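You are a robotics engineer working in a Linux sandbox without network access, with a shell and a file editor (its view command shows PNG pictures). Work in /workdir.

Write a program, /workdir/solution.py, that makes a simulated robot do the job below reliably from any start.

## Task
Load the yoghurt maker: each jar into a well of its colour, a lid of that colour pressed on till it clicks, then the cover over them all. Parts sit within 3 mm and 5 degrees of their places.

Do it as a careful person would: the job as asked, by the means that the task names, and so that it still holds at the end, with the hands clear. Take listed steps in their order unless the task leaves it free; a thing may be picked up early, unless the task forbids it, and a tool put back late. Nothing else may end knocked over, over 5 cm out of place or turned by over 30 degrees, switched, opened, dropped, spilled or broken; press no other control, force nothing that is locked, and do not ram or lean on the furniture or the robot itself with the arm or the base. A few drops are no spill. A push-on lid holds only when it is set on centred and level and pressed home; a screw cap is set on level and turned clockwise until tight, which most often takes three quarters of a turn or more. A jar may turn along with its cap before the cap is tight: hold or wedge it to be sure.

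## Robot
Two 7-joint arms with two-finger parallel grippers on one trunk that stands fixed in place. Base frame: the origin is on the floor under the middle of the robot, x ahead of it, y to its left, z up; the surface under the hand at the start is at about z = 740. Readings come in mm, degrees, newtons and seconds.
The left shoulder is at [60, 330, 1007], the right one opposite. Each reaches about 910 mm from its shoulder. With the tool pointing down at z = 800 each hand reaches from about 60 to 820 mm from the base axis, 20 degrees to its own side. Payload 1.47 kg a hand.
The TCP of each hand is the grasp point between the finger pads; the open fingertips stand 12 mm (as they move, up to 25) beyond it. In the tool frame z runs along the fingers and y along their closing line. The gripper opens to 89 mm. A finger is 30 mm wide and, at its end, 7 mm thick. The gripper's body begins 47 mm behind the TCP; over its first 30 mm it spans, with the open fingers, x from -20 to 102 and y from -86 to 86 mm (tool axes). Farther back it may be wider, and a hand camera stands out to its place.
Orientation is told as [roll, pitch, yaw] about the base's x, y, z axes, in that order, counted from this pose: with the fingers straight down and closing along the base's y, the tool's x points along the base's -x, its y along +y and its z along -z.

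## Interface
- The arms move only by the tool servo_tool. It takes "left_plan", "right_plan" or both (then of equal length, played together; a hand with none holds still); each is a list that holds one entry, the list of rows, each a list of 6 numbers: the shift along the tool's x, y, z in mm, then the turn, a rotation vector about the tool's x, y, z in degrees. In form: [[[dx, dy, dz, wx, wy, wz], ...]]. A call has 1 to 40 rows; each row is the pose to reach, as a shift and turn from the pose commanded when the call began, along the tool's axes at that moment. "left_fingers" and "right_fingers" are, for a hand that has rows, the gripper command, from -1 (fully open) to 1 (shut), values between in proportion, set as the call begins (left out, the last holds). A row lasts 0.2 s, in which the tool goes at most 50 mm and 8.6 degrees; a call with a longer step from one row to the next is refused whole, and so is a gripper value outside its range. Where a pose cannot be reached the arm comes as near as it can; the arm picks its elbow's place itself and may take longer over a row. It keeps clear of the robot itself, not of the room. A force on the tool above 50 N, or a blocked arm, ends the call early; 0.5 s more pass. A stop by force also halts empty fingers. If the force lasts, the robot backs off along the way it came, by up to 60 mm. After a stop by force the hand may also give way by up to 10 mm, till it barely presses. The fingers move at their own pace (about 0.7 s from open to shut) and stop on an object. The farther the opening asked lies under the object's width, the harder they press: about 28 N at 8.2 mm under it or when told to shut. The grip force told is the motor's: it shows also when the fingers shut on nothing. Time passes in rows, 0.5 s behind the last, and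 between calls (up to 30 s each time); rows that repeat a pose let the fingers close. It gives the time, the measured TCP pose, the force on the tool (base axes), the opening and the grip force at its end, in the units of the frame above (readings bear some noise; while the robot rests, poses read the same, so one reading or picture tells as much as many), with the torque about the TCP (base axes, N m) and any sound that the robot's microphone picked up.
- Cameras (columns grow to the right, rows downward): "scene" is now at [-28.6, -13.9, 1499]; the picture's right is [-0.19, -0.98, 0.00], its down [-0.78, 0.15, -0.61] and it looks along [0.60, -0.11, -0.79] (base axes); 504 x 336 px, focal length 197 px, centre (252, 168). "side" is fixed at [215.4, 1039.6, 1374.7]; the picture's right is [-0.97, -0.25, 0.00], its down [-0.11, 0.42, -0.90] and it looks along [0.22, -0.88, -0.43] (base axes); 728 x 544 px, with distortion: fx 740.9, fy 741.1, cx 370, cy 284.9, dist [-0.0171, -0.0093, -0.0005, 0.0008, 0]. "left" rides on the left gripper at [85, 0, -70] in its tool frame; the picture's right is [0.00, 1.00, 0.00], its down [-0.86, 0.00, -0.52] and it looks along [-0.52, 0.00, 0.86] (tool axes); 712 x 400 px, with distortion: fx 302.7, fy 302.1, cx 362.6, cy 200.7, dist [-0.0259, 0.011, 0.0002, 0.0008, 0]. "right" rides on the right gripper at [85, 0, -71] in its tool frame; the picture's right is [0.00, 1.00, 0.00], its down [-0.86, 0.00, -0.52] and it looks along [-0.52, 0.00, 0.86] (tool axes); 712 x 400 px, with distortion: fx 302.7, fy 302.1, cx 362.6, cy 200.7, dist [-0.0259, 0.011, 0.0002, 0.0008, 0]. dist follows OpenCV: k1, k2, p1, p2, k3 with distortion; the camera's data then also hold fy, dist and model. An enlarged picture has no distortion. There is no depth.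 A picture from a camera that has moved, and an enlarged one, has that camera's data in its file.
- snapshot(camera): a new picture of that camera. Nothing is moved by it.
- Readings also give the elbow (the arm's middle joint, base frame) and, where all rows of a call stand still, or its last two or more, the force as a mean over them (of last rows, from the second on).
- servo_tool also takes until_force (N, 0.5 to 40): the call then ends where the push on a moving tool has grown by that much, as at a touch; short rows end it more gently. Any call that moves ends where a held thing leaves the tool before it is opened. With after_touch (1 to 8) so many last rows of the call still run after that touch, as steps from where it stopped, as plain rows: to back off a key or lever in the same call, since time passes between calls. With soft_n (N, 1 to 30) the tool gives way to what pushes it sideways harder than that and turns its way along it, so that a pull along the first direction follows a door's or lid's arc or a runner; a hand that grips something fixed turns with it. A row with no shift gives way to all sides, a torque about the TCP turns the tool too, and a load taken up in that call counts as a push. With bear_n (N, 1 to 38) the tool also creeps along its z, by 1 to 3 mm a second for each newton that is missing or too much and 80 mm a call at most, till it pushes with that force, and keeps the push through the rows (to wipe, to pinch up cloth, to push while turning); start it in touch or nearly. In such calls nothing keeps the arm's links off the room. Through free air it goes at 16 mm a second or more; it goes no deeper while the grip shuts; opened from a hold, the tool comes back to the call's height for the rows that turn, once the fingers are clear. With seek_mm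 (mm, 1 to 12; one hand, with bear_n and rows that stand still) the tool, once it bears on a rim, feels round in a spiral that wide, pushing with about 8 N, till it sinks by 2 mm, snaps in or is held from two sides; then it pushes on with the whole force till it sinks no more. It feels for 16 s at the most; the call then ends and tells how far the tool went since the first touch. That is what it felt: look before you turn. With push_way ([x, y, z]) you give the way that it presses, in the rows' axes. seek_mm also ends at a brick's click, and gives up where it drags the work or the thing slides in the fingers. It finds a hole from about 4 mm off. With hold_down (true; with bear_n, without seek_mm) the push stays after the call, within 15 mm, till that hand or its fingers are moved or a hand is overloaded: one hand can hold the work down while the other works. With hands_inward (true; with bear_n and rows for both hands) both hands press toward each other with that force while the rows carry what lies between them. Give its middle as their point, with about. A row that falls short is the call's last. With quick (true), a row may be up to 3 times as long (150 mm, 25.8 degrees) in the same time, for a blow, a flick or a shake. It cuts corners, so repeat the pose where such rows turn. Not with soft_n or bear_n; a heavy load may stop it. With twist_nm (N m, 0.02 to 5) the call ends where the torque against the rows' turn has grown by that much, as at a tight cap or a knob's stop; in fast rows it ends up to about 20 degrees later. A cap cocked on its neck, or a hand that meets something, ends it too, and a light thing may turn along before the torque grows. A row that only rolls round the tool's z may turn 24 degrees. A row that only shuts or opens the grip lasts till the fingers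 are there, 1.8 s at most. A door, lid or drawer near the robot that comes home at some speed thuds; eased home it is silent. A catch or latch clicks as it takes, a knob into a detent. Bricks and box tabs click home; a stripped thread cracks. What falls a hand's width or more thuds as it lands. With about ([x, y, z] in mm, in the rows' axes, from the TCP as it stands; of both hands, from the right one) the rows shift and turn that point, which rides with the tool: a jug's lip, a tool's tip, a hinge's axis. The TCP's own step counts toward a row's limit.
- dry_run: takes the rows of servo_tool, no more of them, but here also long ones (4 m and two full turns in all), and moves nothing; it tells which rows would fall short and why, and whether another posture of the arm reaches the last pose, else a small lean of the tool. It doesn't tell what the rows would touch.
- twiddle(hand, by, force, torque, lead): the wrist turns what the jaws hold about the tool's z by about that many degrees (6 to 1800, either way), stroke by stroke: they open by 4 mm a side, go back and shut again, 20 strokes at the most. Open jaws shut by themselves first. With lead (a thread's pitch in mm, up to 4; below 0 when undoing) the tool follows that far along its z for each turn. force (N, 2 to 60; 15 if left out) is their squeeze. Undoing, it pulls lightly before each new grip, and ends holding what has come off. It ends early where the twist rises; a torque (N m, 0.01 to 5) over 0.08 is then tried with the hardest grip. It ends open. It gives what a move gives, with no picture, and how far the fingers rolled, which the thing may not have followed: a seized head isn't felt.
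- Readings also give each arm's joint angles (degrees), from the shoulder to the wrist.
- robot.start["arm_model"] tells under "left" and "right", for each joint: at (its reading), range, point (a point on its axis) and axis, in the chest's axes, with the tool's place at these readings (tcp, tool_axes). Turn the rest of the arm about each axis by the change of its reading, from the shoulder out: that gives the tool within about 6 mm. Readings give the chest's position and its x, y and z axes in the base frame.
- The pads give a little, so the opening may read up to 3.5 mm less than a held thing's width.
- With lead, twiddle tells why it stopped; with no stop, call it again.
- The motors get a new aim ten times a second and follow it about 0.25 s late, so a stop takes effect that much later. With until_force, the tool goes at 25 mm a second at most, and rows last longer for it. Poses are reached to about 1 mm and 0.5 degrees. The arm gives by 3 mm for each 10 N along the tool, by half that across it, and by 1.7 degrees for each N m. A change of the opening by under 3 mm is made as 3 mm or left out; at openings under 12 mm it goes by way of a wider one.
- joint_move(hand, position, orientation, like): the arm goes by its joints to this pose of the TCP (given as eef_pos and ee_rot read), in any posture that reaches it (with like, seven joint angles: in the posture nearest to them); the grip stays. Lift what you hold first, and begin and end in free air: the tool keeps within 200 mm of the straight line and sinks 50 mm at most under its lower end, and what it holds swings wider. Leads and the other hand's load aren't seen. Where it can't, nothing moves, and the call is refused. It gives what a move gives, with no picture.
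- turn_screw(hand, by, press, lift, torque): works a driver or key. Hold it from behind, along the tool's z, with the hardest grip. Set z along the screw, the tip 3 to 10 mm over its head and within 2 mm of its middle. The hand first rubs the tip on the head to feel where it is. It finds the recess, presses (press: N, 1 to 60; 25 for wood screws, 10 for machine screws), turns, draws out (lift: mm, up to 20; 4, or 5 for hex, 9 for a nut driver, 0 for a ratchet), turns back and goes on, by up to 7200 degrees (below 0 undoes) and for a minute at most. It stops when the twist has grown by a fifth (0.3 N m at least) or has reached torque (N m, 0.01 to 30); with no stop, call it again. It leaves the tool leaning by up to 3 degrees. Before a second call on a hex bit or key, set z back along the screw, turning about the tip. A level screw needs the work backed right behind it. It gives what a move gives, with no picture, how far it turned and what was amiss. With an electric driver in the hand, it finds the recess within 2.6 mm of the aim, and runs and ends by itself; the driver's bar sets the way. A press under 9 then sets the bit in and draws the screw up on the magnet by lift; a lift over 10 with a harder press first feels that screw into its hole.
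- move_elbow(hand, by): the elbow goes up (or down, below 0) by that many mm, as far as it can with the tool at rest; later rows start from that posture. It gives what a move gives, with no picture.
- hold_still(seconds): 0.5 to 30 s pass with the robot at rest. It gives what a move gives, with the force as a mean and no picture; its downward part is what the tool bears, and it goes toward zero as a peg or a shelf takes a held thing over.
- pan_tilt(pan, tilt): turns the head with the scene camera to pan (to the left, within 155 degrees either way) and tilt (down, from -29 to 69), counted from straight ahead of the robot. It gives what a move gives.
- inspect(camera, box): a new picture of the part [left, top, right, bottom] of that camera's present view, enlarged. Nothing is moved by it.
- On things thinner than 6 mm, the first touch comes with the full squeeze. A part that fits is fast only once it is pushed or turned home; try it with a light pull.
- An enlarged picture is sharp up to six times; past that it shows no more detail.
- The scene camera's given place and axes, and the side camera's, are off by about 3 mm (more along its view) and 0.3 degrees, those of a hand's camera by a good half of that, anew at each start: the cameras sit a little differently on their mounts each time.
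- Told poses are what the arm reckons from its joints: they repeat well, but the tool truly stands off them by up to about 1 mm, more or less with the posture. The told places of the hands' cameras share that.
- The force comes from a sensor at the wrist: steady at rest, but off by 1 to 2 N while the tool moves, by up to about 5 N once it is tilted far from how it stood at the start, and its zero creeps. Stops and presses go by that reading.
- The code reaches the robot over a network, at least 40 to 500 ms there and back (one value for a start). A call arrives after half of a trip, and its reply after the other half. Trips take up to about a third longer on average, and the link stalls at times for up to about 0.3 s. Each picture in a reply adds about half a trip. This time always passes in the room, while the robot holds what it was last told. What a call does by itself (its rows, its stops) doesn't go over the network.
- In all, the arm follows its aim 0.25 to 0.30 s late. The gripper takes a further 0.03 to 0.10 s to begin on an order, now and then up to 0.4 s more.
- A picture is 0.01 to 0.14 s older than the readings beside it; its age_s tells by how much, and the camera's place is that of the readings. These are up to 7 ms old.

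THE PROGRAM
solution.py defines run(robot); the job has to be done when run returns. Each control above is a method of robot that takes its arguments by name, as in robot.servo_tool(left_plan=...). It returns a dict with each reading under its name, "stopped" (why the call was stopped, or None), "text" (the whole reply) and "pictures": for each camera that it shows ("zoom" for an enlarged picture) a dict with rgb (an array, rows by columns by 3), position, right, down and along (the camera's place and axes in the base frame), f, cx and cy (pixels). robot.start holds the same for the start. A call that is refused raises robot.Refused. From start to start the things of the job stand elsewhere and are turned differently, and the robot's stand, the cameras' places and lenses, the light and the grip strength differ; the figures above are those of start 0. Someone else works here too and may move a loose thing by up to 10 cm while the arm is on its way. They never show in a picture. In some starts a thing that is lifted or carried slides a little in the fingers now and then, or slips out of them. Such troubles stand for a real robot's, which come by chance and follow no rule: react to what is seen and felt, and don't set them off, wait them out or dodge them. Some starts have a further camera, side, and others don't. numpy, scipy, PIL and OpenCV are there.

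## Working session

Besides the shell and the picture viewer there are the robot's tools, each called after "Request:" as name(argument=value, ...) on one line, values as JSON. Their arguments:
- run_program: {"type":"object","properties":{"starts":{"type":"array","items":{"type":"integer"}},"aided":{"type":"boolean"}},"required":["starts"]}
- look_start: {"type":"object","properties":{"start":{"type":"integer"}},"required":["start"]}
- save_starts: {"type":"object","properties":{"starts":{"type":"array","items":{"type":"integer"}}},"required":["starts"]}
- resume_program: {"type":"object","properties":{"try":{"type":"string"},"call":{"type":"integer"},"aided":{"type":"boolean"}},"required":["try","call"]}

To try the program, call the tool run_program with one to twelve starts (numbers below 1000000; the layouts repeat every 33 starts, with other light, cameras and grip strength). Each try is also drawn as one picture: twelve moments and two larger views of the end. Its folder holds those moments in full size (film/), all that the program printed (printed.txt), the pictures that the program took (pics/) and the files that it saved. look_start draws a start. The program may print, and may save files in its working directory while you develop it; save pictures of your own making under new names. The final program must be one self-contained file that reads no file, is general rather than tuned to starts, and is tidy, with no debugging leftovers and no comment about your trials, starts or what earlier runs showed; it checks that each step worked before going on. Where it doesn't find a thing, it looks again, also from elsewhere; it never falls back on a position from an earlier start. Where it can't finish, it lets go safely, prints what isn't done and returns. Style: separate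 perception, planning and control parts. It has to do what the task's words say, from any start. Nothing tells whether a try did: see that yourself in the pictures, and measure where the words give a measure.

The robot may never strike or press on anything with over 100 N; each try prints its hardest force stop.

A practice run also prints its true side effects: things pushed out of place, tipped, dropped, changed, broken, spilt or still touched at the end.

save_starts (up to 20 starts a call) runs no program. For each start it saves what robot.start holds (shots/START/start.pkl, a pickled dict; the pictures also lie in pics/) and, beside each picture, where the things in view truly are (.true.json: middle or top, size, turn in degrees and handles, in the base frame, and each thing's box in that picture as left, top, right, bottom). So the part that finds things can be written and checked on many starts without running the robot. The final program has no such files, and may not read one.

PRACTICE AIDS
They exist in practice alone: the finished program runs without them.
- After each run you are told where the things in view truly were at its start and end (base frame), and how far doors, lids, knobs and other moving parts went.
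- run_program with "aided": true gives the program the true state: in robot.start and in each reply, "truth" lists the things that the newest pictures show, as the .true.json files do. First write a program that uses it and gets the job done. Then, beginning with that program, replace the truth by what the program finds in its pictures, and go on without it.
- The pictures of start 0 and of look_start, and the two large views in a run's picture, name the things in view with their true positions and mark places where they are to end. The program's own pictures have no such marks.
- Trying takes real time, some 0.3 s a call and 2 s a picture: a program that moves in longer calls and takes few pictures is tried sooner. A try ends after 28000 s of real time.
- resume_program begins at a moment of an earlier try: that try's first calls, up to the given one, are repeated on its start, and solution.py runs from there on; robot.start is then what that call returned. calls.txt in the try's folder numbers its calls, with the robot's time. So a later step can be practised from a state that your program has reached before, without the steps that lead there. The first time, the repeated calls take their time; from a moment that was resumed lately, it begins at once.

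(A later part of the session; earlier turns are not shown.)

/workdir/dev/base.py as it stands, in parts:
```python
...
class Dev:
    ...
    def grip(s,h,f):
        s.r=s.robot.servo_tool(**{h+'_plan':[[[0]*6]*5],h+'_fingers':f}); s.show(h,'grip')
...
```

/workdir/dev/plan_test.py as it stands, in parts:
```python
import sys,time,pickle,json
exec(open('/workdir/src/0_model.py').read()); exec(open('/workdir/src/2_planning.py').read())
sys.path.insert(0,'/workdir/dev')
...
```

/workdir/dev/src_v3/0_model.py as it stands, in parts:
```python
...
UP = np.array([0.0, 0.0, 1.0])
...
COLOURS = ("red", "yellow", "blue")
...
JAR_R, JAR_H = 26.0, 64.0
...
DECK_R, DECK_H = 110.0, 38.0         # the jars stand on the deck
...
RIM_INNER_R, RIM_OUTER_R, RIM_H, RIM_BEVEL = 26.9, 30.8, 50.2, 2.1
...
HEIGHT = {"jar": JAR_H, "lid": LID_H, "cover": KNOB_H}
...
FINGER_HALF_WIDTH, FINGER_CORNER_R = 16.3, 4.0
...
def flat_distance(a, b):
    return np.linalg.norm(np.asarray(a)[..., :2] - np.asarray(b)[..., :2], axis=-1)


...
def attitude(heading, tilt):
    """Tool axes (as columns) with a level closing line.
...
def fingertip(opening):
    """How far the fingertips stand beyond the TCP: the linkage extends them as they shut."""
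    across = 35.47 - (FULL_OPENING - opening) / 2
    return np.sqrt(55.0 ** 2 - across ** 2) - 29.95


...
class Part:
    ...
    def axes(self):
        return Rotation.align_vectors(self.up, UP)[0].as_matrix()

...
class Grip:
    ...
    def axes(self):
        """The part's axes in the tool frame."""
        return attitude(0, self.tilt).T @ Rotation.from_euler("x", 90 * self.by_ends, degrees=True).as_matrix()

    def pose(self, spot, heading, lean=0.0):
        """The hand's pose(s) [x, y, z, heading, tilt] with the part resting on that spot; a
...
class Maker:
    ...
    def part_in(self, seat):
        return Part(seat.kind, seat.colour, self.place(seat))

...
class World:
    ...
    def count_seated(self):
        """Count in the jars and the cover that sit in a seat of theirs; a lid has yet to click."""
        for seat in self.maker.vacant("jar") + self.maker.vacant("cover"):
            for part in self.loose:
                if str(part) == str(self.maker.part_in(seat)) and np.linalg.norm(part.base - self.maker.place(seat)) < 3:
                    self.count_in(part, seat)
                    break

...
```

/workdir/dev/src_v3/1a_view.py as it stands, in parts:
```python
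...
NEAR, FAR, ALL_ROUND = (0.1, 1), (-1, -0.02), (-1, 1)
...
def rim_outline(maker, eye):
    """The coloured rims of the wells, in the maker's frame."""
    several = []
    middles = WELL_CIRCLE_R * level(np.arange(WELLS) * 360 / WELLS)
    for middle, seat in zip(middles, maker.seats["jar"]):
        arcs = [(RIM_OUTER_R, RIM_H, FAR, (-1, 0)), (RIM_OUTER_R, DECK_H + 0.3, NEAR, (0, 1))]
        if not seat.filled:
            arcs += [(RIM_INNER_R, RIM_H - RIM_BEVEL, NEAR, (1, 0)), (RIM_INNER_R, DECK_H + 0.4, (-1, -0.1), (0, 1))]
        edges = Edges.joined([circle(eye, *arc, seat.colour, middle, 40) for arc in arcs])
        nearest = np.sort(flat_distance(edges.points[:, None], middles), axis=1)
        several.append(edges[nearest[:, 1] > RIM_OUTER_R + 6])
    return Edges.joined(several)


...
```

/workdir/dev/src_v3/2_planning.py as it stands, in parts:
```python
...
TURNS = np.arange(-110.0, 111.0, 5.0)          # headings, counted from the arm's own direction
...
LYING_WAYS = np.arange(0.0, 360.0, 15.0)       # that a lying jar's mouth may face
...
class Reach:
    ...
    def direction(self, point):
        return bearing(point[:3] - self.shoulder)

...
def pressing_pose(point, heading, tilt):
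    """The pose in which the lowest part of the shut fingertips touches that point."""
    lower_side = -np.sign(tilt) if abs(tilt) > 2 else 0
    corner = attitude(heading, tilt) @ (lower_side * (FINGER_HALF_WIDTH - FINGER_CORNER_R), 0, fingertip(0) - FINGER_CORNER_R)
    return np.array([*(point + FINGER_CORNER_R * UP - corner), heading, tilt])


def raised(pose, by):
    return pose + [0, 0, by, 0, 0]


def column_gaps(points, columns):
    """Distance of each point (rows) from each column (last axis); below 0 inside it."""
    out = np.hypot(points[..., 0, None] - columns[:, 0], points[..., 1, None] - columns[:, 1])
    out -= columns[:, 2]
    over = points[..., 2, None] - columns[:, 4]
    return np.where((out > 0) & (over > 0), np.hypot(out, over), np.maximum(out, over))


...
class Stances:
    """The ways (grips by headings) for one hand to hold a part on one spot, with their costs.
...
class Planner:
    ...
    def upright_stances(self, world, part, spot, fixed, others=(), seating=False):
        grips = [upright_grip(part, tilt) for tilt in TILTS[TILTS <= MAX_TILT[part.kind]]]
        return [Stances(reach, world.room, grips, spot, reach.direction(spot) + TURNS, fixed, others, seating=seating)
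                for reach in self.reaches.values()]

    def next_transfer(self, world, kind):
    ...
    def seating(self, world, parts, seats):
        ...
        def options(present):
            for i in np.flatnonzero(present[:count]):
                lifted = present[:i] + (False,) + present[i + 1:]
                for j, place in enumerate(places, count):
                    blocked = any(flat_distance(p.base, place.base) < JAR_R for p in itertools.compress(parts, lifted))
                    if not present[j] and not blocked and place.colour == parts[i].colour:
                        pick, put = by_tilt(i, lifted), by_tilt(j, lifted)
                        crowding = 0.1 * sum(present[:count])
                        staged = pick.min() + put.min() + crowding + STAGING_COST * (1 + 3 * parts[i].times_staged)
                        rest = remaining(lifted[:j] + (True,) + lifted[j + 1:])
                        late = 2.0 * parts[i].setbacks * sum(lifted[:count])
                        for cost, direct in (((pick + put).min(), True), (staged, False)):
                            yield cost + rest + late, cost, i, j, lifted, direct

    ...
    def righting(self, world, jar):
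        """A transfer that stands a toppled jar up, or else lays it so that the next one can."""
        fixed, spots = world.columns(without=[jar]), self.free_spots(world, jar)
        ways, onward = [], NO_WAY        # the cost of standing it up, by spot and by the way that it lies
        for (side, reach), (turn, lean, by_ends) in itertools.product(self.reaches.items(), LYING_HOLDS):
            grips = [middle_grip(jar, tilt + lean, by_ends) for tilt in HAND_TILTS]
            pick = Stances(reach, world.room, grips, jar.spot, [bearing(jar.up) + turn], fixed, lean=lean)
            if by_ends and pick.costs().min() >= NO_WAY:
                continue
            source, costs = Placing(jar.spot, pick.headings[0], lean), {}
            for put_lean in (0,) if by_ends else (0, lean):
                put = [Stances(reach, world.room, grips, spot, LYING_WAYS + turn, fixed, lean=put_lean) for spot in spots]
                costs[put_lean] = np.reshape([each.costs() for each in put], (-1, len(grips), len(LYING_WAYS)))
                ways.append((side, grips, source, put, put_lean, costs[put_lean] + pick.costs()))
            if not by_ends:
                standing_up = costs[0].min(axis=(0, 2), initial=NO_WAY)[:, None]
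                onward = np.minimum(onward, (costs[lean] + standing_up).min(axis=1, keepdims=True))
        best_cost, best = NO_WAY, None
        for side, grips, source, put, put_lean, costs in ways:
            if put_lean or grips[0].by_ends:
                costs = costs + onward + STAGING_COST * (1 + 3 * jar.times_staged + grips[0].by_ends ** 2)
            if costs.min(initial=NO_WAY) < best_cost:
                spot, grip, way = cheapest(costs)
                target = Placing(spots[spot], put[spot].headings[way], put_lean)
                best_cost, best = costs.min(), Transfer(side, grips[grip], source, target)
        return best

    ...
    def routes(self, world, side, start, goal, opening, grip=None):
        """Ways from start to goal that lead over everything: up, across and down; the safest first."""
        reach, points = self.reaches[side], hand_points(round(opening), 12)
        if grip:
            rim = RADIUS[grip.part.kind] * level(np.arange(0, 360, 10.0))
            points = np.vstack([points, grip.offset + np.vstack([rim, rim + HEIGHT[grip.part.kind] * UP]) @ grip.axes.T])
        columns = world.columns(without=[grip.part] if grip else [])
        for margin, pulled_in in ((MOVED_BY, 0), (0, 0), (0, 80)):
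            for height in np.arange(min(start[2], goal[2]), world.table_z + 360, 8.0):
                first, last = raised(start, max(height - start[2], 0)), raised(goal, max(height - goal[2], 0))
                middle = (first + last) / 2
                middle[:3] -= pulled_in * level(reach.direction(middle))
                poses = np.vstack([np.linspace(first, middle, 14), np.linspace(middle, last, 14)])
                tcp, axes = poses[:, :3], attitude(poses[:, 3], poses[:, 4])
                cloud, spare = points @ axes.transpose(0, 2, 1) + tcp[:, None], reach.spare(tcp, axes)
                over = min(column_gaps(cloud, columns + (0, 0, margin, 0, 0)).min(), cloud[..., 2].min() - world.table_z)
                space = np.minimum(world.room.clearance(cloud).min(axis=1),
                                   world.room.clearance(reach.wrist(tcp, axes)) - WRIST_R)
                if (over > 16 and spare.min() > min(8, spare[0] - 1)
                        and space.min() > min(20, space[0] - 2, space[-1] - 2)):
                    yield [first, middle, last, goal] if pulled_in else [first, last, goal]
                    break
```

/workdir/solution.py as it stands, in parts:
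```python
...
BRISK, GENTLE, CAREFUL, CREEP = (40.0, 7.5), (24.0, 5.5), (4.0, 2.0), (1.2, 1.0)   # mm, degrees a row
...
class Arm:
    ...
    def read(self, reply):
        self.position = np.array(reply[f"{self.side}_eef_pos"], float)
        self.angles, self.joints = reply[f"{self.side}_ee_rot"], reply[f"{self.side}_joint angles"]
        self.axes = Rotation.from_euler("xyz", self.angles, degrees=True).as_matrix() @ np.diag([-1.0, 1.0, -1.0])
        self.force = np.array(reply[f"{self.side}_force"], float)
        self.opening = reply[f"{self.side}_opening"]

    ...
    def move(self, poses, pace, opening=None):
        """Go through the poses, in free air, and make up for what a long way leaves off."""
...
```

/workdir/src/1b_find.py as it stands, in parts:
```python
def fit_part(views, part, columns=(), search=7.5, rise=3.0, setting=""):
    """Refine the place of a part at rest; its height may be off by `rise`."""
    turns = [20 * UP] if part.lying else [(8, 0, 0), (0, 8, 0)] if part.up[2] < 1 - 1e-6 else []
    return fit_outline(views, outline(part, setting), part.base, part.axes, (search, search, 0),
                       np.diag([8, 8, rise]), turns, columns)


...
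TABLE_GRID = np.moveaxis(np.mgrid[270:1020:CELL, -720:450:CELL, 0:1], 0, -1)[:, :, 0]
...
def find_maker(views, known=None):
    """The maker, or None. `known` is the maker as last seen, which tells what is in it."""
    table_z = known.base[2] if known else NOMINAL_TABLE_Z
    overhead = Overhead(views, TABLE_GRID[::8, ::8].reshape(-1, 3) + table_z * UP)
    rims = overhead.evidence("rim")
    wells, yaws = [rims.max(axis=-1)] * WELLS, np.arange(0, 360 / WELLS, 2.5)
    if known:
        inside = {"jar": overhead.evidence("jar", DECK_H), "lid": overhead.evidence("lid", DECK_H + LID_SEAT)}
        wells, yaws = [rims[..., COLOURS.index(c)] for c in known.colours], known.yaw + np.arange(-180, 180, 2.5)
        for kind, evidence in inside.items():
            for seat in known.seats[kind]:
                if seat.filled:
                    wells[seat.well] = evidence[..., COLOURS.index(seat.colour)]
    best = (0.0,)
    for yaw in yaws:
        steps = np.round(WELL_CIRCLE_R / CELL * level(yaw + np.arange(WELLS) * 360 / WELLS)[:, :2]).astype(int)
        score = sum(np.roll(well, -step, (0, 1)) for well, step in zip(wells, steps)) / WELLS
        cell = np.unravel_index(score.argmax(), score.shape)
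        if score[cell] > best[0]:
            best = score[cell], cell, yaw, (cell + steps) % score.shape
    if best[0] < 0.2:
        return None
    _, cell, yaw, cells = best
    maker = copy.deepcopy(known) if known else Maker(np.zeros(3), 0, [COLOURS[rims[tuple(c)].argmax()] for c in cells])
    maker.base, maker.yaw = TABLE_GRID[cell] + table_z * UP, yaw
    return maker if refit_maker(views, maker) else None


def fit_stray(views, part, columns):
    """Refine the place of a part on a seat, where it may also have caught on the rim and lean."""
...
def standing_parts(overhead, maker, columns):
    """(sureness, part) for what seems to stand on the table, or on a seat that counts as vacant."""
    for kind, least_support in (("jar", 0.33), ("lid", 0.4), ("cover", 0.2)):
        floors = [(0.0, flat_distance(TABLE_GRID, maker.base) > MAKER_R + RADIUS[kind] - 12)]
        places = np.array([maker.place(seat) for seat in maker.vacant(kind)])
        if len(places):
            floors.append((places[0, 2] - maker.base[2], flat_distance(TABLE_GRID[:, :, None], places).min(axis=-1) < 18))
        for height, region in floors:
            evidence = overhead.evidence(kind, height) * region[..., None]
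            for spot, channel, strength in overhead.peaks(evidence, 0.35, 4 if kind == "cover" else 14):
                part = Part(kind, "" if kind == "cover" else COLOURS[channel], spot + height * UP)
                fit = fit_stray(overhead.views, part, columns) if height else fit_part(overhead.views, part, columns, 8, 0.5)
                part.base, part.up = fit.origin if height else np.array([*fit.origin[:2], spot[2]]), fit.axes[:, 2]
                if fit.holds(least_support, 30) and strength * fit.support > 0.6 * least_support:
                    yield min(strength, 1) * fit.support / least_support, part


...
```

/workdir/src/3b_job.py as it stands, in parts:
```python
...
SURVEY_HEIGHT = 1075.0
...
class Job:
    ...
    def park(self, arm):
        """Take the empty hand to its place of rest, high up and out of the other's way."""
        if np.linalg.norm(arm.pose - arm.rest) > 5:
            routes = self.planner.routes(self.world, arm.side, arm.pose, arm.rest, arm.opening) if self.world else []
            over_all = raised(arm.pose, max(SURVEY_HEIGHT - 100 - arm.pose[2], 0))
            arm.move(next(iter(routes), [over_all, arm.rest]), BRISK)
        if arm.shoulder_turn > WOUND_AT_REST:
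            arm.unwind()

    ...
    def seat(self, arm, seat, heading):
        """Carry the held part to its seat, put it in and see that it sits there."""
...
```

```bash
cd /workdir; python3 - <<'E'
def sub(path, pairs):
    s = open(path).read()
    for a, b in pairs:
        assert s.count(a) == 1, (path, a, s.count(a))
        s = s.replace(a, b)
    open(path, 'w').write(s)

sub('src/0_model.py', [
 ('''                if str(part) == str(self.maker.part_in(seat)) and np.linalg.norm(part.base - self.maker.place(seat)) < 3:
''', '''                fits = (part.kind, part.colour) == (seat.kind, seat.colour)
                if fits and np.linalg.norm(part.base - self.maker.place(seat)) < 3:
'''),
])
sub('src/1a_view.py', [
 ('''            arcs += [(RIM_INNER_R, RIM_H - RIM_BEVEL, NEAR, (1, 0)), (RIM_INNER_R, DECK_H + 0.4, (-1, -0.1), (0, 1))]
''', '''            arcs += [(RIM_INNER_R, RIM_H - RIM_BEVEL, NEAR, (1, 0)),
                     (RIM_INNER_R, DECK_H + 0.4, (-1, -0.1), (0, 1))]
'''),
])
sub('src/1b_find.py', [
 ('''    maker = copy.deepcopy(known) if known else Maker(np.zeros(3), 0, [COLOURS[rims[tuple(c)].argmax()] for c in cells])
''', '''    colours = [COLOURS[rims[tuple(c)].argmax()] for c in cells]
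    maker = copy.deepcopy(known) if known else Maker(np.zeros(3), 0, colours)
'''),
 ('''            floors.append((places[0, 2] - maker.base[2], flat_distance(TABLE_GRID[:, :, None], places).min(axis=-1) < 18))
''', '''            on_a_seat = flat_distance(TABLE_GRID[:, :, None], places).min(axis=-1) < 18
            floors.append((places[0, 2] - maker.base[2], on_a_seat))
'''),
 ('''                fit = fit_stray(overhead.views, part, columns) if height else fit_part(overhead.views, part, columns, 8, 0.5)
                part.base, part.up = fit.origin if height else np.array([*fit.origin[:2], spot[2]]), fit.axes[:, 2]
''', '''                if height:
                    fit = fit_stray(overhead.views, part, columns)
                    part.base, part.up = fit.origin, fit.axes[:, 2]
                else:
                    fit = fit_part(overhead.views, part, columns, 8, 0.5)
                    part.base[:2] = fit.origin[:2]
'''),
])
sub('src/2_planning.py', [
 ('''    corner = attitude(heading, tilt) @ (lower_side * (FINGER_HALF_WIDTH - FINGER_CORNER_R), 0, fingertip(0) - FINGER_CORNER_R)
    return np.array([*(point + FINGER_CORNER_R * UP - corner), heading, tilt])
''', '''    corner = (lower_side * (FINGER_HALF_WIDTH - FINGER_CORNER_R), 0, fingertip(0) - FINGER_CORNER_R)
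    return np.array([*(point + FINGER_CORNER_R * UP - attitude(heading, tilt) @ corner), heading, tilt])
'''),
 ('''        return [Stances(reach, world.room, grips, spot, reach.direction(spot) + TURNS, fixed, others, seating=seating)
                for reach in self.reaches.values()]
''', '''        return [Stances(reach, world.room, grips, spot, reach.direction(spot) + TURNS, fixed, others,
                        seating=seating) for reach in self.reaches.values()]
'''),
 ('''                for j, place in enumerate(places, count):
                    blocked = any(flat_distance(p.base, place.base) < JAR_R for p in itertools.compress(parts, lifted))
''', '''                staying = list(itertools.compress(parts, lifted))
                for j, place in enumerate(places, count):
                    blocked = any(flat_distance(p.base, place.base) < JAR_R for p in staying)
'''),
 ('''                put = [Stances(reach, world.room, grips, spot, LYING_WAYS + turn, fixed, lean=put_lean) for spot in spots]
''', '''                put = [Stances(reach, world.room, grips, spot, LYING_WAYS + turn, fixed, lean=put_lean)
                       for spot in spots]
'''),
 ('''            points = np.vstack([points, grip.offset + np.vstack([rim, rim + HEIGHT[grip.part.kind] * UP]) @ grip.axes.T])
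''', '''            rims = np.vstack([rim, rim + HEIGHT[grip.part.kind] * UP])
            points = np.vstack([points, grip.offset + rims @ grip.axes.T])
'''),
 ('''                over = min(column_gaps(cloud, columns + (0, 0, margin, 0, 0)).min(), cloud[..., 2].min() - world.table_z)
''', '''                over = min(column_gaps(cloud, columns + (0, 0, margin, 0, 0)).min(),
                           cloud[..., 2].min() - world.table_z)
'''),
])
sub('src/3b_job.py', [
 ('''            routes = self.planner.routes(self.world, arm.side, arm.pose, arm.rest, arm.opening) if self.world else []
            over_all = raised(arm.pose, max(SURVEY_HEIGHT - 100 - arm.pose[2], 0))
            arm.move(next(iter(routes), [over_all, arm.rest]), BRISK)
''', '''            route = [raised(arm.pose, max(SURVEY_HEIGHT - 100 - arm.pose[2], 0)), arm.rest]
            if self.world:
                route = next(self.planner.routes(self.world, arm.side, arm.pose, arm.rest, arm.opening), route)
            arm.move(route, BRISK)
'''),
])
E
sh dev/build.sh final; awk 'length>116' solution.py; grep -n -i "trial\|start [0-9]\|run [0-9]\|debug\|TODO" solution.py
```

```text
1782 solution.py
```

Request:
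run_program(starts=[79,80,81,82,83,84,85,86,87,88,89,90], aided=false)

```text
start 79: the program ran to its end; ended at 953 s after 512 calls; force stops 0; side effects: none; picture: runs/025_start79/film.png
truly, at the start (base frame, mm): yoghurt maker middle [730.0, -90.0, 765.0], turned -90.0 degrees; blueberry yoghurt jar middle [728.0, 89.0, 772.0], turned 99.0 degrees; maple yoghurt jar middle [768.0, 178.0, 772.0], turned -125.0 degrees; strawberry yoghurt jar middle [742.0, 315.0, 772.0], turned -38.0 degrees; maple yoghurt jar middle [613.0, 84.0, 772.0], turned 44.0 degrees; blueberry yoghurt jar middle [820.0, 260.0, 772.0], turned -90.0 degrees; strawberry yoghurt jar middle [661.0, 268.0, 772.0], turned 0.0 degrees; maple yoghurt jar middle [670.0, 172.0, 772.0], turned -115.0 degrees; yoghurt maker cover middle [817.0, -372.0, 796.0], turned -85.0 degrees; blue jar lid middle [565.0, -13.0, 747.0], turned -1.0 degrees; yellow jar lid middle [631.0, -401.0, 747.0], turned 104.0 degrees; red jar lid middle [565.0, -87.0, 747.0], turned -3.0 degrees; yellow jar lid middle [562.0, 165.0, 747.0], turned 0.0 degrees; blue jar lid middle [611.0, -266.0, 747.0], turned 144.0 degrees; red jar lid middle [506.0, 245.0, 747.0], turned -159.0 degrees; yellow jar lid middle [549.0, -177.0, 747.0], turned -12.0 degrees
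truly, at the end (base frame, mm): yoghurt maker middle [730.0, -90.0, 765.0], turned -90.0 degrees; blueberry yoghurt jar middle [798.0, -58.0, 810.0], turned 87.0 degrees; maple yoghurt jar middle [684.0, -32.0, 810.0], turned -133.0 degrees; strawberry yoghurt jar middle [747.0, -163.0, 810.0], turned -155.0 degrees; maple yoghurt jar middle [684.0, -148.0, 810.0], turned -28.0 degrees; blueberry yoghurt jar middle [656.0, -91.0, 810.0], turned -60.0 degrees; strawberry yoghurt jar middle [747.0, -18.0, 810.0], turned -21.0 degrees; maple yoghurt jar middle [798.0, -123.0, 810.0], turned -99.0 degrees; yoghurt maker cover middle [731.0, -90.0, 826.0], turned -60.0 degrees; blue jar lid middle [798.0, -58.0, 839.0], turned 11.0 degrees; yellow jar lid middle [798.0, -123.0, 839.0], turned 166.0 degrees; red jar lid middle [747.0, -163.0, 839.0], turned -25.0 degrees; yellow jar lid middle [684.0, -32.0, 839.0], turned -12.0 degrees; blue jar lid middle [656.0, -91.0, 839.0], turned -146.0 degrees; red jar lid middle [747.0, -18.0, 839.0], turned 148.0 degrees; yellow jar lid middle [684.0, -148.0, 839.0], turned -28.0 degrees
Setback: the cover slipped out of the fingers

start 80: the program ran to its end; ended at 1150 s after 527 calls; force stops 0; side effects: none; picture: runs/025_start80/film.png
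truly, at the start (base frame, mm): yoghurt maker middle [627.0, -102.0, 765.0], turned -88.0 degrees; blueberry yoghurt jar middle [621.0, 189.0, 772.0], turned -105.0 degrees; maple yoghurt jar middle [719.0, 81.0, 772.0], turned 8.0 degrees; strawberry yoghurt jar middle [474.0, 264.0, 772.0], turned 30.0 degrees; maple yoghurt jar middle [536.0, 96.0, 772.0], turned -115.0 degrees; blueberry yoghurt jar middle [742.0, 283.0, 772.0], turned 167.0 degrees; strawberry yoghurt jar middle [702.0, 181.0, 772.0], turned -92.0 degrees; maple yoghurt jar middle [633.0, 91.0, 772.0], turned 38.0 degrees; yoghurt maker cover middle [687.0, -397.0, 796.0], turned -62.0 degrees; blue jar lid middle [447.0, 172.0, 747.0], turned 47.0 degrees; yellow jar lid middle [454.0, -232.0, 747.0], turned 15.0 degrees; red jar lid middle [447.0, -38.0, 747.0], turned -79.0 degrees; yellow jar lid middle [630.0, 284.0, 747.0], turned 123.0 degrees; blue jar lid middle [415.0, -324.0, 747.0], turned 157.0 degrees; red jar lid middle [436.0, 61.0, 747.0], turned -115.0 degrees; yellow jar lid middle [448.0, -123.0, 747.0], turned 163.0 degrees
truly, at the end (base frame, mm): yoghurt maker middle [627.0, -102.0, 765.0], turned -88.0 degrees; blueberry yoghurt jar middle [552.0, -106.0, 810.0], turned 167.0 degrees; maple yoghurt jar middle [583.0, -164.0, 810.0], turned -14.0 degrees; strawberry yoghurt jar middle [648.0, -174.0, 810.0], turned -16.0 degrees; maple yoghurt jar middle [697.0, -132.0, 810.0], turned -140.0 degrees; blueberry yoghurt jar middle [693.0, -68.0, 810.0], turned 64.0 degrees; strawberry yoghurt jar middle [642.0, -29.0, 810.0], turned -96.0 degrees; maple yoghurt jar middle [580.0, -46.0, 810.0], turned 24.0 degrees; yoghurt maker cover middle [629.0, -102.0, 826.0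], turned -34.0 degrees; blue jar lid middle [552.0, -106.0, 839.0], turned -2.0 degrees; yellow jar lid middle [580.0, -46.0, 839.0], turned 30.0 degrees; red jar lid middle [642.0, -29.0, 839.0], turned -114.0 degrees; yellow jar lid middle [583.0, -164.0, 839.0], turned 69.0 degrees; blue jar lid middle [693.0, -68.0, 839.0], turned 109.0 degrees; red jar lid middle [648.0, -174.0, 839.0], turned -147.0 degrees; yellow jar lid middle [697.0, -132.0, 839.0], turned 177.0 degrees
Setback: the blue jar slipped out of the fingers
Setback: the blue jar slipped out of the fingers

start 81: the program ran to its end; ended at 825 s after 450 calls; force stops 0; side effects: none; picture: runs/025_start81/film.png
truly, at the start (base frame, mm): yoghurt maker middle [678.0, -202.0, 765.0], turned -92.0 degrees; blueberry yoghurt jar middle [595.0, 1.0, 772.0], turned -39.0 degrees; maple yoghurt jar middle [798.0, -15.0, 772.0], turned 8.0 degrees; strawberry yoghurt jar middle [562.0, 175.0, 772.0], turned 26.0 degrees; maple yoghurt jar middle [512.0, 60.0, 772.0], turned -14.0 degrees; blueberry yoghurt jar middle [778.0, 127.0, 772.0], turned -77.0 degrees; strawberry yoghurt jar middle [664.0, 122.0, 772.0], turned -164.0 degrees; maple yoghurt jar middle [690.0, 4.0, 772.0], turned -126.0 degrees; yoghurt maker cover middle [755.0, -477.0, 796.0], turned -172.0 degrees; blue jar lid middle [512.0, -105.0, 747.0], turned 0.0 degrees; yellow jar lid middle [554.0, -390.0, 747.0], turned -62.0 degrees; red jar lid middle [502.0, -189.0, 747.0], turned -87.0 degrees; yellow jar lid middle [462.0, 168.0, 747.0], turned 46.0 degrees; blue jar lid middle [512.0, -557.0, 747.0], turned -159.0 degrees; red jar lid middle [512.0, -20.0, 747.0], turned 0.0 degrees; yellow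 jar lid middle [497.0, -297.0, 747.0], turned -102.0 degrees
truly, at the end (base frame, mm): yoghurt maker middle [678.0, -202.0, 765.0], turned -92.0 degrees; blueberry yoghurt jar middle [748.0, -171.0, 810.0], turned -58.0 degrees; maple yoghurt jar middle [745.0, -237.0, 810.0], turned 57.0 degrees; strawberry yoghurt jar middle [698.0, -129.0, 810.0], turned -27.0 degrees; maple yoghurt jar middle [634.0, -141.0, 810.0], turned -27.0 degrees; blueberry yoghurt jar middle [603.0, -200.0, 810.0], turned -106.0 degrees; strawberry yoghurt jar middle [693.0, -275.0, 810.0], turned 165.0 degrees; maple yoghurt jar middle [630.0, -258.0, 810.0], turned -147.0 degrees; yoghurt maker cover middle [679.0, -201.0, 826.0], turned -148.0 degrees; blue jar lid middle [603.0, -200.0, 839.0], turned 46.0 degrees; yellow jar lid middle [745.0, -237.0, 839.0], turned -3.0 degrees; red jar lid middle [698.0, -129.0, 839.0], turned -128.0 degrees; yellow jar lid middle [634.0, -141.0, 839.0], turned 18.0 degrees; blue jar lid middle [748.0, -171.0, 839.0], turned 176.0 degrees; red jar lid middle [693.0, -275.0, 839.0], turned -30.0 degrees; yellow jar lid middle [630.0, -258.0, 839.0], turned -124.0 degrees

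start 82: the program ran to its end; ended at 835 s after 484 calls; force stops 0; side effects: none; picture: runs/025_start82/film.png
truly, at the start (base frame, mm): yoghurt maker middle [629.0, -70.0, 765.0], turned -93.0 degrees; blueberry yoghurt jar middle [447.0, 218.0, 772.0], turned 124.0 degrees; maple yoghurt jar middle [720.0, 179.0, 772.0], turned -90.0 degrees; strawberry yoghurt jar middle [622.0, 316.0, 772.0], turned 38.0 degrees; maple yoghurt jar middle [654.0, 98.0, 772.0], turned 93.0 degrees; blueberry yoghurt jar middle [725.0, 267.0, 772.0], turned -91.0 degrees; strawberry yoghurt jar middle [547.0, 227.0, 772.0], turned -75.0 degrees; maple yoghurt jar middle [547.0, 124.0, 772.0], turned -10.0 degrees; yoghurt maker cover middle [675.0, -345.0, 796.0], turned -177.0 degrees; blue jar lid middle [443.0, 33.0, 747.0], turned 1.0 degrees; yellow jar lid middle [472.0, -251.0, 747.0], turned -21.0 degrees; red jar lid middle [443.0, -45.0, 747.0], turned -1.0 degrees; yellow jar lid middle [478.0, 317.0, 747.0], turned -47.0 degrees; blue jar lid middle [421.0, -344.0, 747.0], turned -110.0 degrees; red jar lid middle [464.0, 108.0, 747.0], turned -97.0 degrees; yellow jar lid middle [439.0, -130.0, 747.0], turned -8.0 degrees
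truly, at the end (base frame, mm): yoghurt maker middle [629.0, -70.0, 765.0], turned -93.0 degrees; blueberry yoghurt jar middle [555.0, -66.0, 810.0], turned 98.0 degrees; maple yoghurt jar middle [581.0, -127.0, 810.0], turned -114.0 degrees; strawberry yoghurt jar middle [651.0, 2.0, 810.0], turned 15.0 degrees; maple yoghurt jar middle [587.0, -10.0, 810.0], turned 82.0 degrees; blueberry yoghurt jar middle [699.0, -41.0, 810.0], turned -116.0 degrees; strawberry yoghurt jar middle [644.0, -143.0, 810.0], turned -107.0 degrees; maple yoghurt jar middle [696.0, -105.0, 810.0], turned 1.0 degrees; yoghurt maker cover middle [630.0, -70.0, 826.0], turned -152.0 degrees; blue jar lid middle [699.0, -41.0, 839.0], turned -15.0 degrees; yellow jar lid middle [587.0, -10.0, 839.0], turned -1.0 degrees; red jar lid middle [651.0, 2.0, 839.0], turned 19.0 degrees; yellow jar lid middle [581.0, -127.0, 839.0], turned -86.0 degrees; blue jar lid middle [555.0, -66.0, 839.0], turned -34.0 degrees; red jar lid middle [644.0, -143.0, 839.0], turned -127.0 degrees; yellow jar lid middle [696.0, -105.0, 839.0], turned -11.0 degrees
Setback: the blue lid is no longer where it was

start 83: the program ran to its end; ended at 870 s after 446 calls; force stops 0; side effects: none; picture: runs/025_start83/film.png
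truly, at the start (base frame, mm): yoghurt maker middle [647.0, -256.0, 765.0], turned -89.0 degrees; blueberry yoghurt jar middle [642.0, 125.0, 772.0], turned -50.0 degrees; maple yoghurt jar middle [706.0, -49.0, 772.0], turned -74.0 degrees; strawberry yoghurt jar middle [560.0, 116.0, 772.0], turned -91.0 degrees; maple yoghurt jar middle [464.0, -64.0, 772.0], turned -129.0 degrees; blueberry yoghurt jar middle [730.0, 123.0, 772.0], turned -95.0 degrees; strawberry yoghurt jar middle [702.0, 37.0, 772.0], turned -16.0 degrees; maple yoghurt jar middle [616.0, 24.0, 772.0], turned -112.0 degrees; yoghurt maker cover middle [708.0, -525.0, 796.0], turned -86.0 degrees; blue jar lid middle [449.0, -170.0, 747.0], turned -3.0 degrees; yellow jar lid middle [482.0, -478.0, 747.0], turned 24.0 degrees; red jar lid middle [430.0, -244.0, 747.0], turned -4.0 degrees; yellow jar lid middle [435.0, 48.0, 747.0], turned -14.0 degrees; blue jar lid middle [463.0, -597.0, 747.0], turned 150.0 degrees; red jar lid middle [590.0, -61.0, 747.0], turned -1.0 degrees; yellow jar lid middle [458.0, -359.0, 747.0], turned 178.0 degrees
truly, at the end (base frame, mm): yoghurt maker middle [647.0, -256.0, 765.0], turned -89.0 degrees; blueberry yoghurt jar middle [715.0, -222.0, 810.0], turned -64.0 degrees; maple yoghurt jar middle [602.0, -315.0, 810.0], turned -96.0 degrees; strawberry yoghurt jar middle [664.0, -182.0, 810.0], turned -114.0 degrees; maple yoghurt jar middle [716.0, -287.0, 810.0], turned -109.0 degrees; blueberry yoghurt jar middle [572.0, -258.0, 810.0], turned 179.0 degrees; strawberry yoghurt jar middle [666.0, -329.0, 810.0], turned -46.0 degrees; maple yoghurt jar middle [600.0, -198.0, 810.0], turned -116.0 degrees; yoghurt maker cover middle [647.0, -256.0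, 826.0], turned -62.0 degrees; blue jar lid middle [572.0, -258.0, 839.0], turned 49.0 degrees; yellow jar lid middle [600.0, -198.0, 839.0], turned 67.0 degrees; red jar lid middle [664.0, -182.0, 839.0], turned -13.0 degrees; yellow jar lid middle [602.0, -315.0, 839.0], turned -82.0 degrees; blue jar lid middle [715.0, -222.0, 839.0], turned 133.0 degrees; red jar lid middle [666.0, -329.0, 839.0], turned -28.0 degrees; yellow jar lid middle [716.0, -287.0, 839.0], turned -129.0 degrees

start 84: the program ran to its end; ended at 1058 s after 521 calls; force stops 0; side effects: none; picture: runs/025_start84/film.png
truly, at the start (base frame, mm): yoghurt maker middle [630.0, -90.0, 765.0], turned -90.0 degrees; blueberry yoghurt jar middle [441.0, 259.0, 772.0], turned 58.0 degrees; maple yoghurt jar middle [647.0, 303.0, 772.0], turned -80.0 degrees; strawberry yoghurt jar middle [713.0, 87.0, 772.0], turned 18.0 degrees; maple yoghurt jar middle [630.0, 176.0, 772.0], turned -93.0 degrees; blueberry yoghurt jar middle [717.0, 199.0, 772.0], turned -106.0 degrees; strawberry yoghurt jar middle [555.0, 78.0, 772.0], turned -9.0 degrees; maple yoghurt jar middle [526.0, 278.0, 772.0], turned 167.0 degrees; yoghurt maker cover middle [683.0, -381.0, 796.0], turned -60.0 degrees; blue jar lid middle [464.0, -4.0, 747.0], turned 2.0 degrees; yellow jar lid middle [465.0, -468.0, 747.0], turned 85.0 degrees; red jar lid middle [439.0, -90.0, 747.0], turned 0.0 degrees; yellow jar lid middle [529.0, 168.0, 747.0], turned 164.0 degrees; blue jar lid middle [465.0, -337.0, 747.0], turned -2.0 degrees; red jar lid middle [442.0, 128.0, 747.0], turned 4.0 degrees; yellow jar lid middle [435.0, -217.0, 747.0], turned -63.0 degrees
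truly, at the end (base frame, mm): yoghurt maker middle [630.0, -90.0, 765.0], turned -90.0 degrees; blueberry yoghurt jar middle [699.0, -57.0, 810.0], turned 24.0 degrees; maple yoghurt jar middle [583.0, -32.0, 810.0], turned 64.0 degrees; strawberry yoghurt jar middle [647.0, -17.0, 810.0], turned 43.0 degrees; maple yoghurt jar middle [584.0, -149.0, 810.0], turned -143.0 degrees; blueberry yoghurt jar middle [556.0, -90.0, 810.0], turned -125.0 degrees; strawberry yoghurt jar middle [647.0, -163.0, 810.0], turned -33.0 degrees; maple yoghurt jar middle [698.0, -122.0, 810.0], turned 172.0 degrees; yoghurt maker cover middle [631.0, -89.0, 826.0], turned -33.0 degrees; blue jar lid middle [699.0, -57.0, 839.0], turned -14.0 degrees; yellow jar lid middle [583.0, -32.0, 839.0], turned 131.0 degrees; red jar lid middle [647.0, -17.0, 839.0], turned -30.0 degrees; yellow jar lid middle [698.0, -122.0, 839.0], turned 165.0 degrees; blue jar lid middle [556.0, -90.0, 839.0], turned 70.0 degrees; red jar lid middle [647.0, -163.0, 839.0], turned -31.0 degrees; yellow jar lid middle [584.0, -149.0, 839.0], turned -106.0 degrees
Setback: the yellow jar is no longer where it was
Setback: the yellow jar slipped out of the fingers

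start 85: the program ran to its end; ended at 1176 s after 534 calls; force stops 0; side effects: none; picture: runs/025_start85/film.png
truly, at the start (base frame, mm): yoghurt maker middle [581.0, -80.0, 765.0], turned -90.0 degrees; blueberry yoghurt jar middle [485.0, 89.0, 772.0], turned 70.0 degrees; maple yoghurt jar middle [709.0, 90.0, 772.0], turned 90.0 degrees; strawberry yoghurt jar middle [500.0, 260.0, 772.0], turned -73.0 degrees; maple yoghurt jar middle [619.0, 95.0, 772.0], turned -90.0 degrees; blueberry yoghurt jar middle [700.0, 287.0, 772.0], turned 119.0 degrees; strawberry yoghurt jar middle [697.0, 180.0, 772.0], turned -67.0 degrees; maple yoghurt jar middle [406.0, 174.0, 772.0], turned -115.0 degrees; yoghurt maker cover middle [628.0, -361.0, 796.0], turned 165.0 degrees; blue jar lid middle [373.0, 73.0, 747.0], turned -17.0 degrees; yellow jar lid middle [409.0, -282.0, 747.0], turned 25.0 degrees; red jar lid middle [405.0, -61.0, 747.0], turned 39.0 degrees; yellow jar lid middle [405.0, 292.0, 747.0], turned -3.0 degrees; blue jar lid middle [431.0, -383.0, 747.0], turned -4.0 degrees; red jar lid middle [598.0, 191.0, 747.0], turned 122.0 degrees; yellow jar lid middle [408.0, -151.0, 747.0], turned 0.0 degrees
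truly, at the end (base frame, mm): yoghurt maker middle [581.0, -80.0, 765.0], turned -90.0 degrees; blueberry yoghurt jar middle [649.0, -48.0, 810.0], turned 86.0 degrees; maple yoghurt jar middle [534.0, -138.0, 810.0], turned 46.0 degrees; strawberry yoghurt jar middle [599.0, -8.0, 810.0], turned -91.0 degrees; maple yoghurt jar middle [536.0, -21.0, 810.0], turned -91.0 degrees; blueberry yoghurt jar middle [507.0, -81.0, 810.0], turned 140.0 degrees; strawberry yoghurt jar middle [599.0, -153.0, 810.0], turned -96.0 degrees; maple yoghurt jar middle [650.0, -112.0, 810.0], turned 50.0 degrees; yoghurt maker cover middle [582.0, -80.0, 826.0], turned -166.0 degrees; blue jar lid middle [649.0, -48.0, 839.0], turned -30.0 degrees; yellow jar lid middle [536.0, -21.0, 839.0], turned 50.0 degrees; red jar lid middle [599.0, -153.0, 839.0], turned 19.0 degrees; yellow jar lid middle [534.0, -138.0, 839.0], turned -41.0 degrees; blue jar lid middle [507.0, -81.0, 839.0], turned 104.0 degrees; red jar lid middle [599.0, -8.0, 839.0], turned 115.0 degrees; yellow jar lid middle [650.0, -112.0, 839.0], turned -11.0 degrees
Setback: the yellow jar slipped out of the fingers

start 86: the program ran to its end; ended at 874 s after 471 calls; force stops 0; side effects: none; picture: runs/025_start86/film.png
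truly, at the start (base frame, mm): yoghurt maker middle [737.0, -139.0, 765.0], turned -88.0 degrees; blueberry yoghurt jar middle [553.0, 205.0, 772.0], turned -101.0 degrees; maple yoghurt jar middle [751.0, 217.0, 772.0], turned 179.0 degrees; strawberry yoghurt jar middle [677.0, 217.0, 772.0], turned 175.0 degrees; maple yoghurt jar middle [843.0, 39.0, 772.0], turned 85.0 degrees; blueberry yoghurt jar middle [830.0, 234.0, 772.0], turned -66.0 degrees; strawberry yoghurt jar middle [734.0, 122.0, 772.0], turned 105.0 degrees; maple yoghurt jar middle [653.0, 109.0, 772.0], turned -87.0 degrees; yoghurt maker cover middle [803.0, -420.0, 796.0], turned -11.0 degrees; blue jar lid middle [558.0, -17.0, 747.0], turned -9.0 degrees; yellow jar lid middle [607.0, -360.0, 747.0], turned 26.0 degrees; red jar lid middle [556.0, -131.0, 747.0], turned -9.0 degrees; yellow jar lid middle [580.0, 109.0, 747.0], turned 88.0 degrees; blue jar lid middle [556.0, -503.0, 747.0], turned -86.0 degrees; red jar lid middle [707.0, 32.0, 747.0], turned 97.0 degrees; yellow jar lid middle [554.0, -245.0, 747.0], turned 9.0 degrees
truly, at the end (base frame, mm): yoghurt maker middle [737.0, -139.0, 765.0], turned -88.0 degrees; blueberry yoghurt jar middle [804.0, -104.0, 810.0], turned -131.0 degrees; maple yoghurt jar middle [693.0, -199.0, 810.0], turned 128.0 degrees; strawberry yoghurt jar middle [752.0, -66.0, 810.0], turned 156.0 degrees; maple yoghurt jar middle [689.0, -82.0, 810.0], turned 91.0 degrees; blueberry yoghurt jar middle [663.0, -142.0, 810.0], turned -147.0 degrees; strawberry yoghurt jar middle [757.0, -211.0, 810.0], turned 82.0 degrees; maple yoghurt jar middle [806.0, -169.0, 810.0], turned -67.0 degrees; yoghurt maker cover middle [738.0, -139.0, 826.0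], turned 12.0 degrees; blue jar lid middle [804.0, -104.0, 839.0], turned -89.0 degrees; yellow jar lid middle [806.0, -169.0, 839.0], turned 86.0 degrees; red jar lid middle [757.0, -211.0, 839.0], turned -20.0 degrees; yellow jar lid middle [693.0, -199.0, 839.0], turned 20.0 degrees; blue jar lid middle [663.0, -142.0, 839.0], turned 11.0 degrees; red jar lid middle [752.0, -66.0, 839.0], turned 104.0 degrees; yellow jar lid middle [689.0, -82.0, 839.0], turned 31.0 degrees

start 87: the program ran to its end; ended at 763 s after 476 calls; force stops 0; side effects: none; picture: runs/025_start87/film.png
truly, at the start (base frame, mm): yoghurt maker middle [730.0, -140.0, 765.0], turned -90.0 degrees; blueberry yoghurt jar middle [743.0, 118.0, 772.0], turned -104.0 degrees; maple yoghurt jar middle [829.0, 42.0, 772.0], turned -94.0 degrees; strawberry yoghurt jar middle [698.0, 256.0, 772.0], turned 62.0 degrees; maple yoghurt jar middle [706.0, 31.0, 772.0], turned -69.0 degrees; blueberry yoghurt jar middle [568.0, 106.0, 772.0], turned 153.0 degrees; strawberry yoghurt jar middle [795.0, 232.0, 772.0], turned 95.0 degrees; maple yoghurt jar middle [650.0, 176.0, 772.0], turned -165.0 degrees; yoghurt maker cover middle [790.0, -412.0, 796.0], turned -81.0 degrees; blue jar lid middle [563.0, -61.0, 747.0], turned -5.0 degrees; yellow jar lid middle [565.0, -324.0, 747.0], turned -37.0 degrees; red jar lid middle [559.0, -137.0, 747.0], turned -6.0 degrees; yellow jar lid middle [554.0, 206.0, 747.0], turned 127.0 degrees; blue jar lid middle [592.0, -419.0, 747.0], turned -149.0 degrees; red jar lid middle [552.0, 28.0, 747.0], turned -5.0 degrees; yellow jar lid middle [538.0, -228.0, 747.0], turned -132.0 degrees
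truly, at the end (base frame, mm): yoghurt maker middle [730.0, -140.0, 765.0], turned -90.0 degrees; blueberry yoghurt jar middle [656.0, -140.0, 810.0], turned -125.0 degrees; maple yoghurt jar middle [685.0, -199.0, 810.0], turned -114.0 degrees; strawberry yoghurt jar middle [748.0, -213.0, 810.0], turned 10.0 degrees; maple yoghurt jar middle [684.0, -81.0, 810.0], turned -31.0 degrees; blueberry yoghurt jar middle [798.0, -106.0, 810.0], turned 128.0 degrees; strawberry yoghurt jar middle [747.0, -66.0, 810.0], turned 26.0 degrees; maple yoghurt jar middle [798.0, -173.0, 810.0], turned -149.0 degrees; yoghurt maker cover middle [731.0, -139.0, 826.0], turned -59.0 degrees; blue jar lid middle [656.0, -140.0, 839.0], turned 44.0 degrees; yellow jar lid middle [685.0, -199.0, 839.0], turned -60.0 degrees; red jar lid middle [748.0, -213.0, 839.0], turned -46.0 degrees; yellow jar lid middle [798.0, -173.0, 839.0], turned 136.0 degrees; blue jar lid middle [798.0, -106.0, 839.0], turned -157.0 degrees; red jar lid middle [747.0, -66.0, 839.0], turned -40.0 degrees; yellow jar lid middle [684.0, -81.0, 839.0], turned -123.0 degrees

start 88: the program ran to its end; ended at 835 s after 484 calls; force stops 0; side effects: none; picture: runs/025_start88/film.png
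truly, at the start (base frame, mm): yoghurt maker middle [580.0, -190.0, 765.0], turned -90.0 degrees; blueberry yoghurt jar middle [584.0, 107.0, 772.0], turned -90.0 degrees; maple yoghurt jar middle [680.0, -20.0, 772.0], turned -85.0 degrees; strawberry yoghurt jar middle [499.0, 180.0, 772.0], turned 152.0 degrees; maple yoghurt jar middle [581.0, -14.0, 772.0], turned 88.0 degrees; blueberry yoghurt jar middle [681.0, 187.0, 772.0], turned 19.0 degrees; strawberry yoghurt jar middle [680.0, 67.0, 772.0], turned -26.0 degrees; maple yoghurt jar middle [502.0, 39.0, 772.0], turned -107.0 degrees; yoghurt maker cover middle [653.0, -513.0, 796.0], turned -169.0 degrees; blue jar lid middle [399.0, 176.0, 747.0], turned -131.0 degrees; yellow jar lid middle [411.0, -371.0, 747.0], turned 155.0 degrees; red jar lid middle [401.0, -144.0, 747.0], turned -29.0 degrees; yellow jar lid middle [408.0, 75.0, 747.0], turned -17.0 degrees; blue jar lid middle [451.0, -514.0, 747.0], turned 28.0 degrees; red jar lid middle [357.0, -29.0, 747.0], turned 34.0 degrees; yellow jar lid middle [413.0, -264.0, 747.0], turned 9.0 degrees
truly, at the end (base frame, mm): yoghurt maker middle [580.0, -190.0, 765.0], turned -90.0 degrees; blueberry yoghurt jar middle [506.0, -191.0, 810.0], turned -117.0 degrees; maple yoghurt jar middle [648.0, -222.0, 810.0], turned -91.0 degrees; strawberry yoghurt jar middle [598.0, -263.0, 810.0], turned 105.0 degrees; maple yoghurt jar middle [534.0, -248.0, 810.0], turned 67.0 degrees; blueberry yoghurt jar middle [648.0, -157.0, 810.0], turned -83.0 degrees; strawberry yoghurt jar middle [598.0, -117.0, 810.0], turned -50.0 degrees; maple yoghurt jar middle [534.0, -131.0, 810.0], turned -119.0 degrees; yoghurt maker cover middle [581.0, -189.0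, 826.0], turned -137.0 degrees; blue jar lid middle [506.0, -191.0, 839.0], turned 179.0 degrees; yellow jar lid middle [534.0, -131.0, 839.0], turned -171.0 degrees; red jar lid middle [598.0, -263.0, 839.0], turned -51.0 degrees; yellow jar lid middle [534.0, -248.0, 839.0], turned -96.0 degrees; blue jar lid middle [648.0, -157.0, 839.0], turned 19.0 degrees; red jar lid middle [598.0, -117.0, 839.0], turned -10.0 degrees; yellow jar lid middle [648.0, -222.0, 839.0], turned 84.0 degrees
Setback: the fingers did not close on the red jar

start 89: the program ran to its end; ended at 791 s after 470 calls; force stops 0; side effects: none; picture: runs/025_start89/film.png
truly, at the start (base frame, mm): yoghurt maker middle [691.0, -205.0, 765.0], turned -88.0 degrees; blueberry yoghurt jar middle [679.0, -33.0, 772.0], turned -167.0 degrees; maple yoghurt jar middle [782.0, -32.0, 772.0], turned -82.0 degrees; strawberry yoghurt jar middle [447.0, 111.0, 772.0], turned 107.0 degrees; maple yoghurt jar middle [694.0, 42.0, 772.0], turned -176.0 degrees; blueberry yoghurt jar middle [693.0, 164.0, 772.0], turned 6.0 degrees; strawberry yoghurt jar middle [772.0, 104.0, 772.0], turned -82.0 degrees; maple yoghurt jar middle [596.0, 28.0, 772.0], turned 76.0 degrees; yoghurt maker cover middle [744.0, -470.0, 796.0], turned 174.0 degrees; blue jar lid middle [487.0, -95.0, 747.0], turned -1.0 degrees; yellow jar lid middle [527.0, -383.0, 747.0], turned 150.0 degrees; red jar lid middle [500.0, -179.0, 747.0], turned 117.0 degrees; yellow jar lid middle [587.0, 153.0, 747.0], turned -137.0 degrees; blue jar lid middle [542.0, -477.0, 747.0], turned -95.0 degrees; red jar lid middle [488.0, -1.0, 747.0], turned -7.0 degrees; yellow jar lid middle [521.0, -291.0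, 747.0], turned -8.0 degrees
truly, at the end (base frame, mm): yoghurt maker middle [691.0, -205.0, 765.0], turned -88.0 degrees; blueberry yoghurt jar middle [757.0, -170.0, 810.0], turned 175.0 degrees; maple yoghurt jar middle [760.0, -235.0, 810.0], turned -42.0 degrees; strawberry yoghurt jar middle [712.0, -277.0, 810.0], turned 62.0 degrees; maple yoghurt jar middle [648.0, -265.0, 810.0], turned 160.0 degrees; blueberry yoghurt jar middle [617.0, -208.0, 810.0], turned -42.0 degrees; strawberry yoghurt jar middle [705.0, -130.0, 810.0], turned -107.0 degrees; maple yoghurt jar middle [642.0, -148.0, 810.0], turned 74.0 degrees; yoghurt maker cover middle [691.0, -205.0, 826.0], turned -163.0 degrees; blue jar lid middle [617.0, -208.0, 839.0], turned 47.0 degrees; yellow jar lid middle [648.0, -265.0, 839.0], turned 134.0 degrees; red jar lid middle [705.0, -130.0, 839.0], turned 101.0 degrees; yellow jar lid middle [760.0, -235.0, 839.0], turned -122.0 degrees; blue jar lid middle [757.0, -170.0, 839.0], turned -125.0 degrees; red jar lid middle [712.0, -277.0, 839.0], turned -39.0 degrees; yellow jar lid middle [642.0, -148.0, 839.0], turned 35.0 degrees
Setback: something is in the fingers' way to the red jar

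start 90: the program ran to its end; ended at 802 s after 491 calls; force stops 0; side effects: none; picture: runs/025_start90/film.png
truly, at the start (base frame, mm): yoghurt maker middle [680.0, -140.0, 765.0], turned -90.0 degrees; blueberry yoghurt jar middle [500.0, 139.0, 772.0], turned -65.0 degrees; maple yoghurt jar middle [768.0, 61.0, 772.0], turned -92.0 degrees; strawberry yoghurt jar middle [609.0, 247.0, 772.0], turned 98.0 degrees; maple yoghurt jar middle [619.0, 35.0, 772.0], turned 99.0 degrees; blueberry yoghurt jar middle [772.0, 240.0, 772.0], turned 26.0 degrees; strawberry yoghurt jar middle [790.0, 152.0, 772.0], turned 97.0 degrees; maple yoghurt jar middle [625.0, 129.0, 772.0], turned 154.0 degrees; yoghurt maker cover middle [692.0, -416.0, 796.0], turned -98.0 degrees; blue jar lid middle [508.0, -53.0, 747.0], turned -73.0 degrees; yellow jar lid middle [502.0, -360.0, 747.0], turned -8.0 degrees; red jar lid middle [509.0, -131.0, 747.0], turned 0.0 degrees; yellow jar lid middle [501.0, 234.0, 747.0], turned -41.0 degrees; blue jar lid middle [469.0, -468.0, 747.0], turned 46.0 degrees; red jar lid middle [498.0, 54.0, 747.0], turned 13.0 degrees; yellow jar lid middle [501.0, -232.0, 747.0], turned -38.0 degrees
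truly, at the end (base frame, mm): yoghurt maker middle [680.0, -140.0, 765.0], turned -90.0 degrees; blueberry yoghurt jar middle [606.0, -139.0, 810.0], turned -106.0 degrees; maple yoghurt jar middle [634.0, -82.0, 810.0], turned -86.0 degrees; strawberry yoghurt jar middle [697.0, -213.0, 810.0], turned 62.0 degrees; maple yoghurt jar middle [634.0, -199.0, 810.0], turned 38.0 degrees; blueberry yoghurt jar middle [748.0, -106.0, 810.0], turned -49.0 degrees; strawberry yoghurt jar middle [697.0, -67.0, 810.0], turned 64.0 degrees; maple yoghurt jar middle [749.0, -172.0, 810.0], turned 173.0 degrees; yoghurt maker cover middle [681.0, -139.0, 826.0], turned -73.0 degrees; blue jar lid middle [748.0, -106.0, 839.0], turned -162.0 degrees; yellow jar lid middle [634.0, -199.0, 839.0], turned -61.0 degrees; red jar lid middle [697.0, -67.0, 839.0], turned -33.0 degrees; yellow jar lid middle [749.0, -172.0, 839.0], turned -40.0 degrees; blue jar lid middle [606.0, -139.0, 839.0], turned 139.0 degrees; red jar lid middle [697.0, -213.0, 839.0], turned -18.0 degrees; yellow jar lid middle [634.0, -82.0, 839.0], turned -7.0 degrees
Setback: the blue jar is no longer where it was
```

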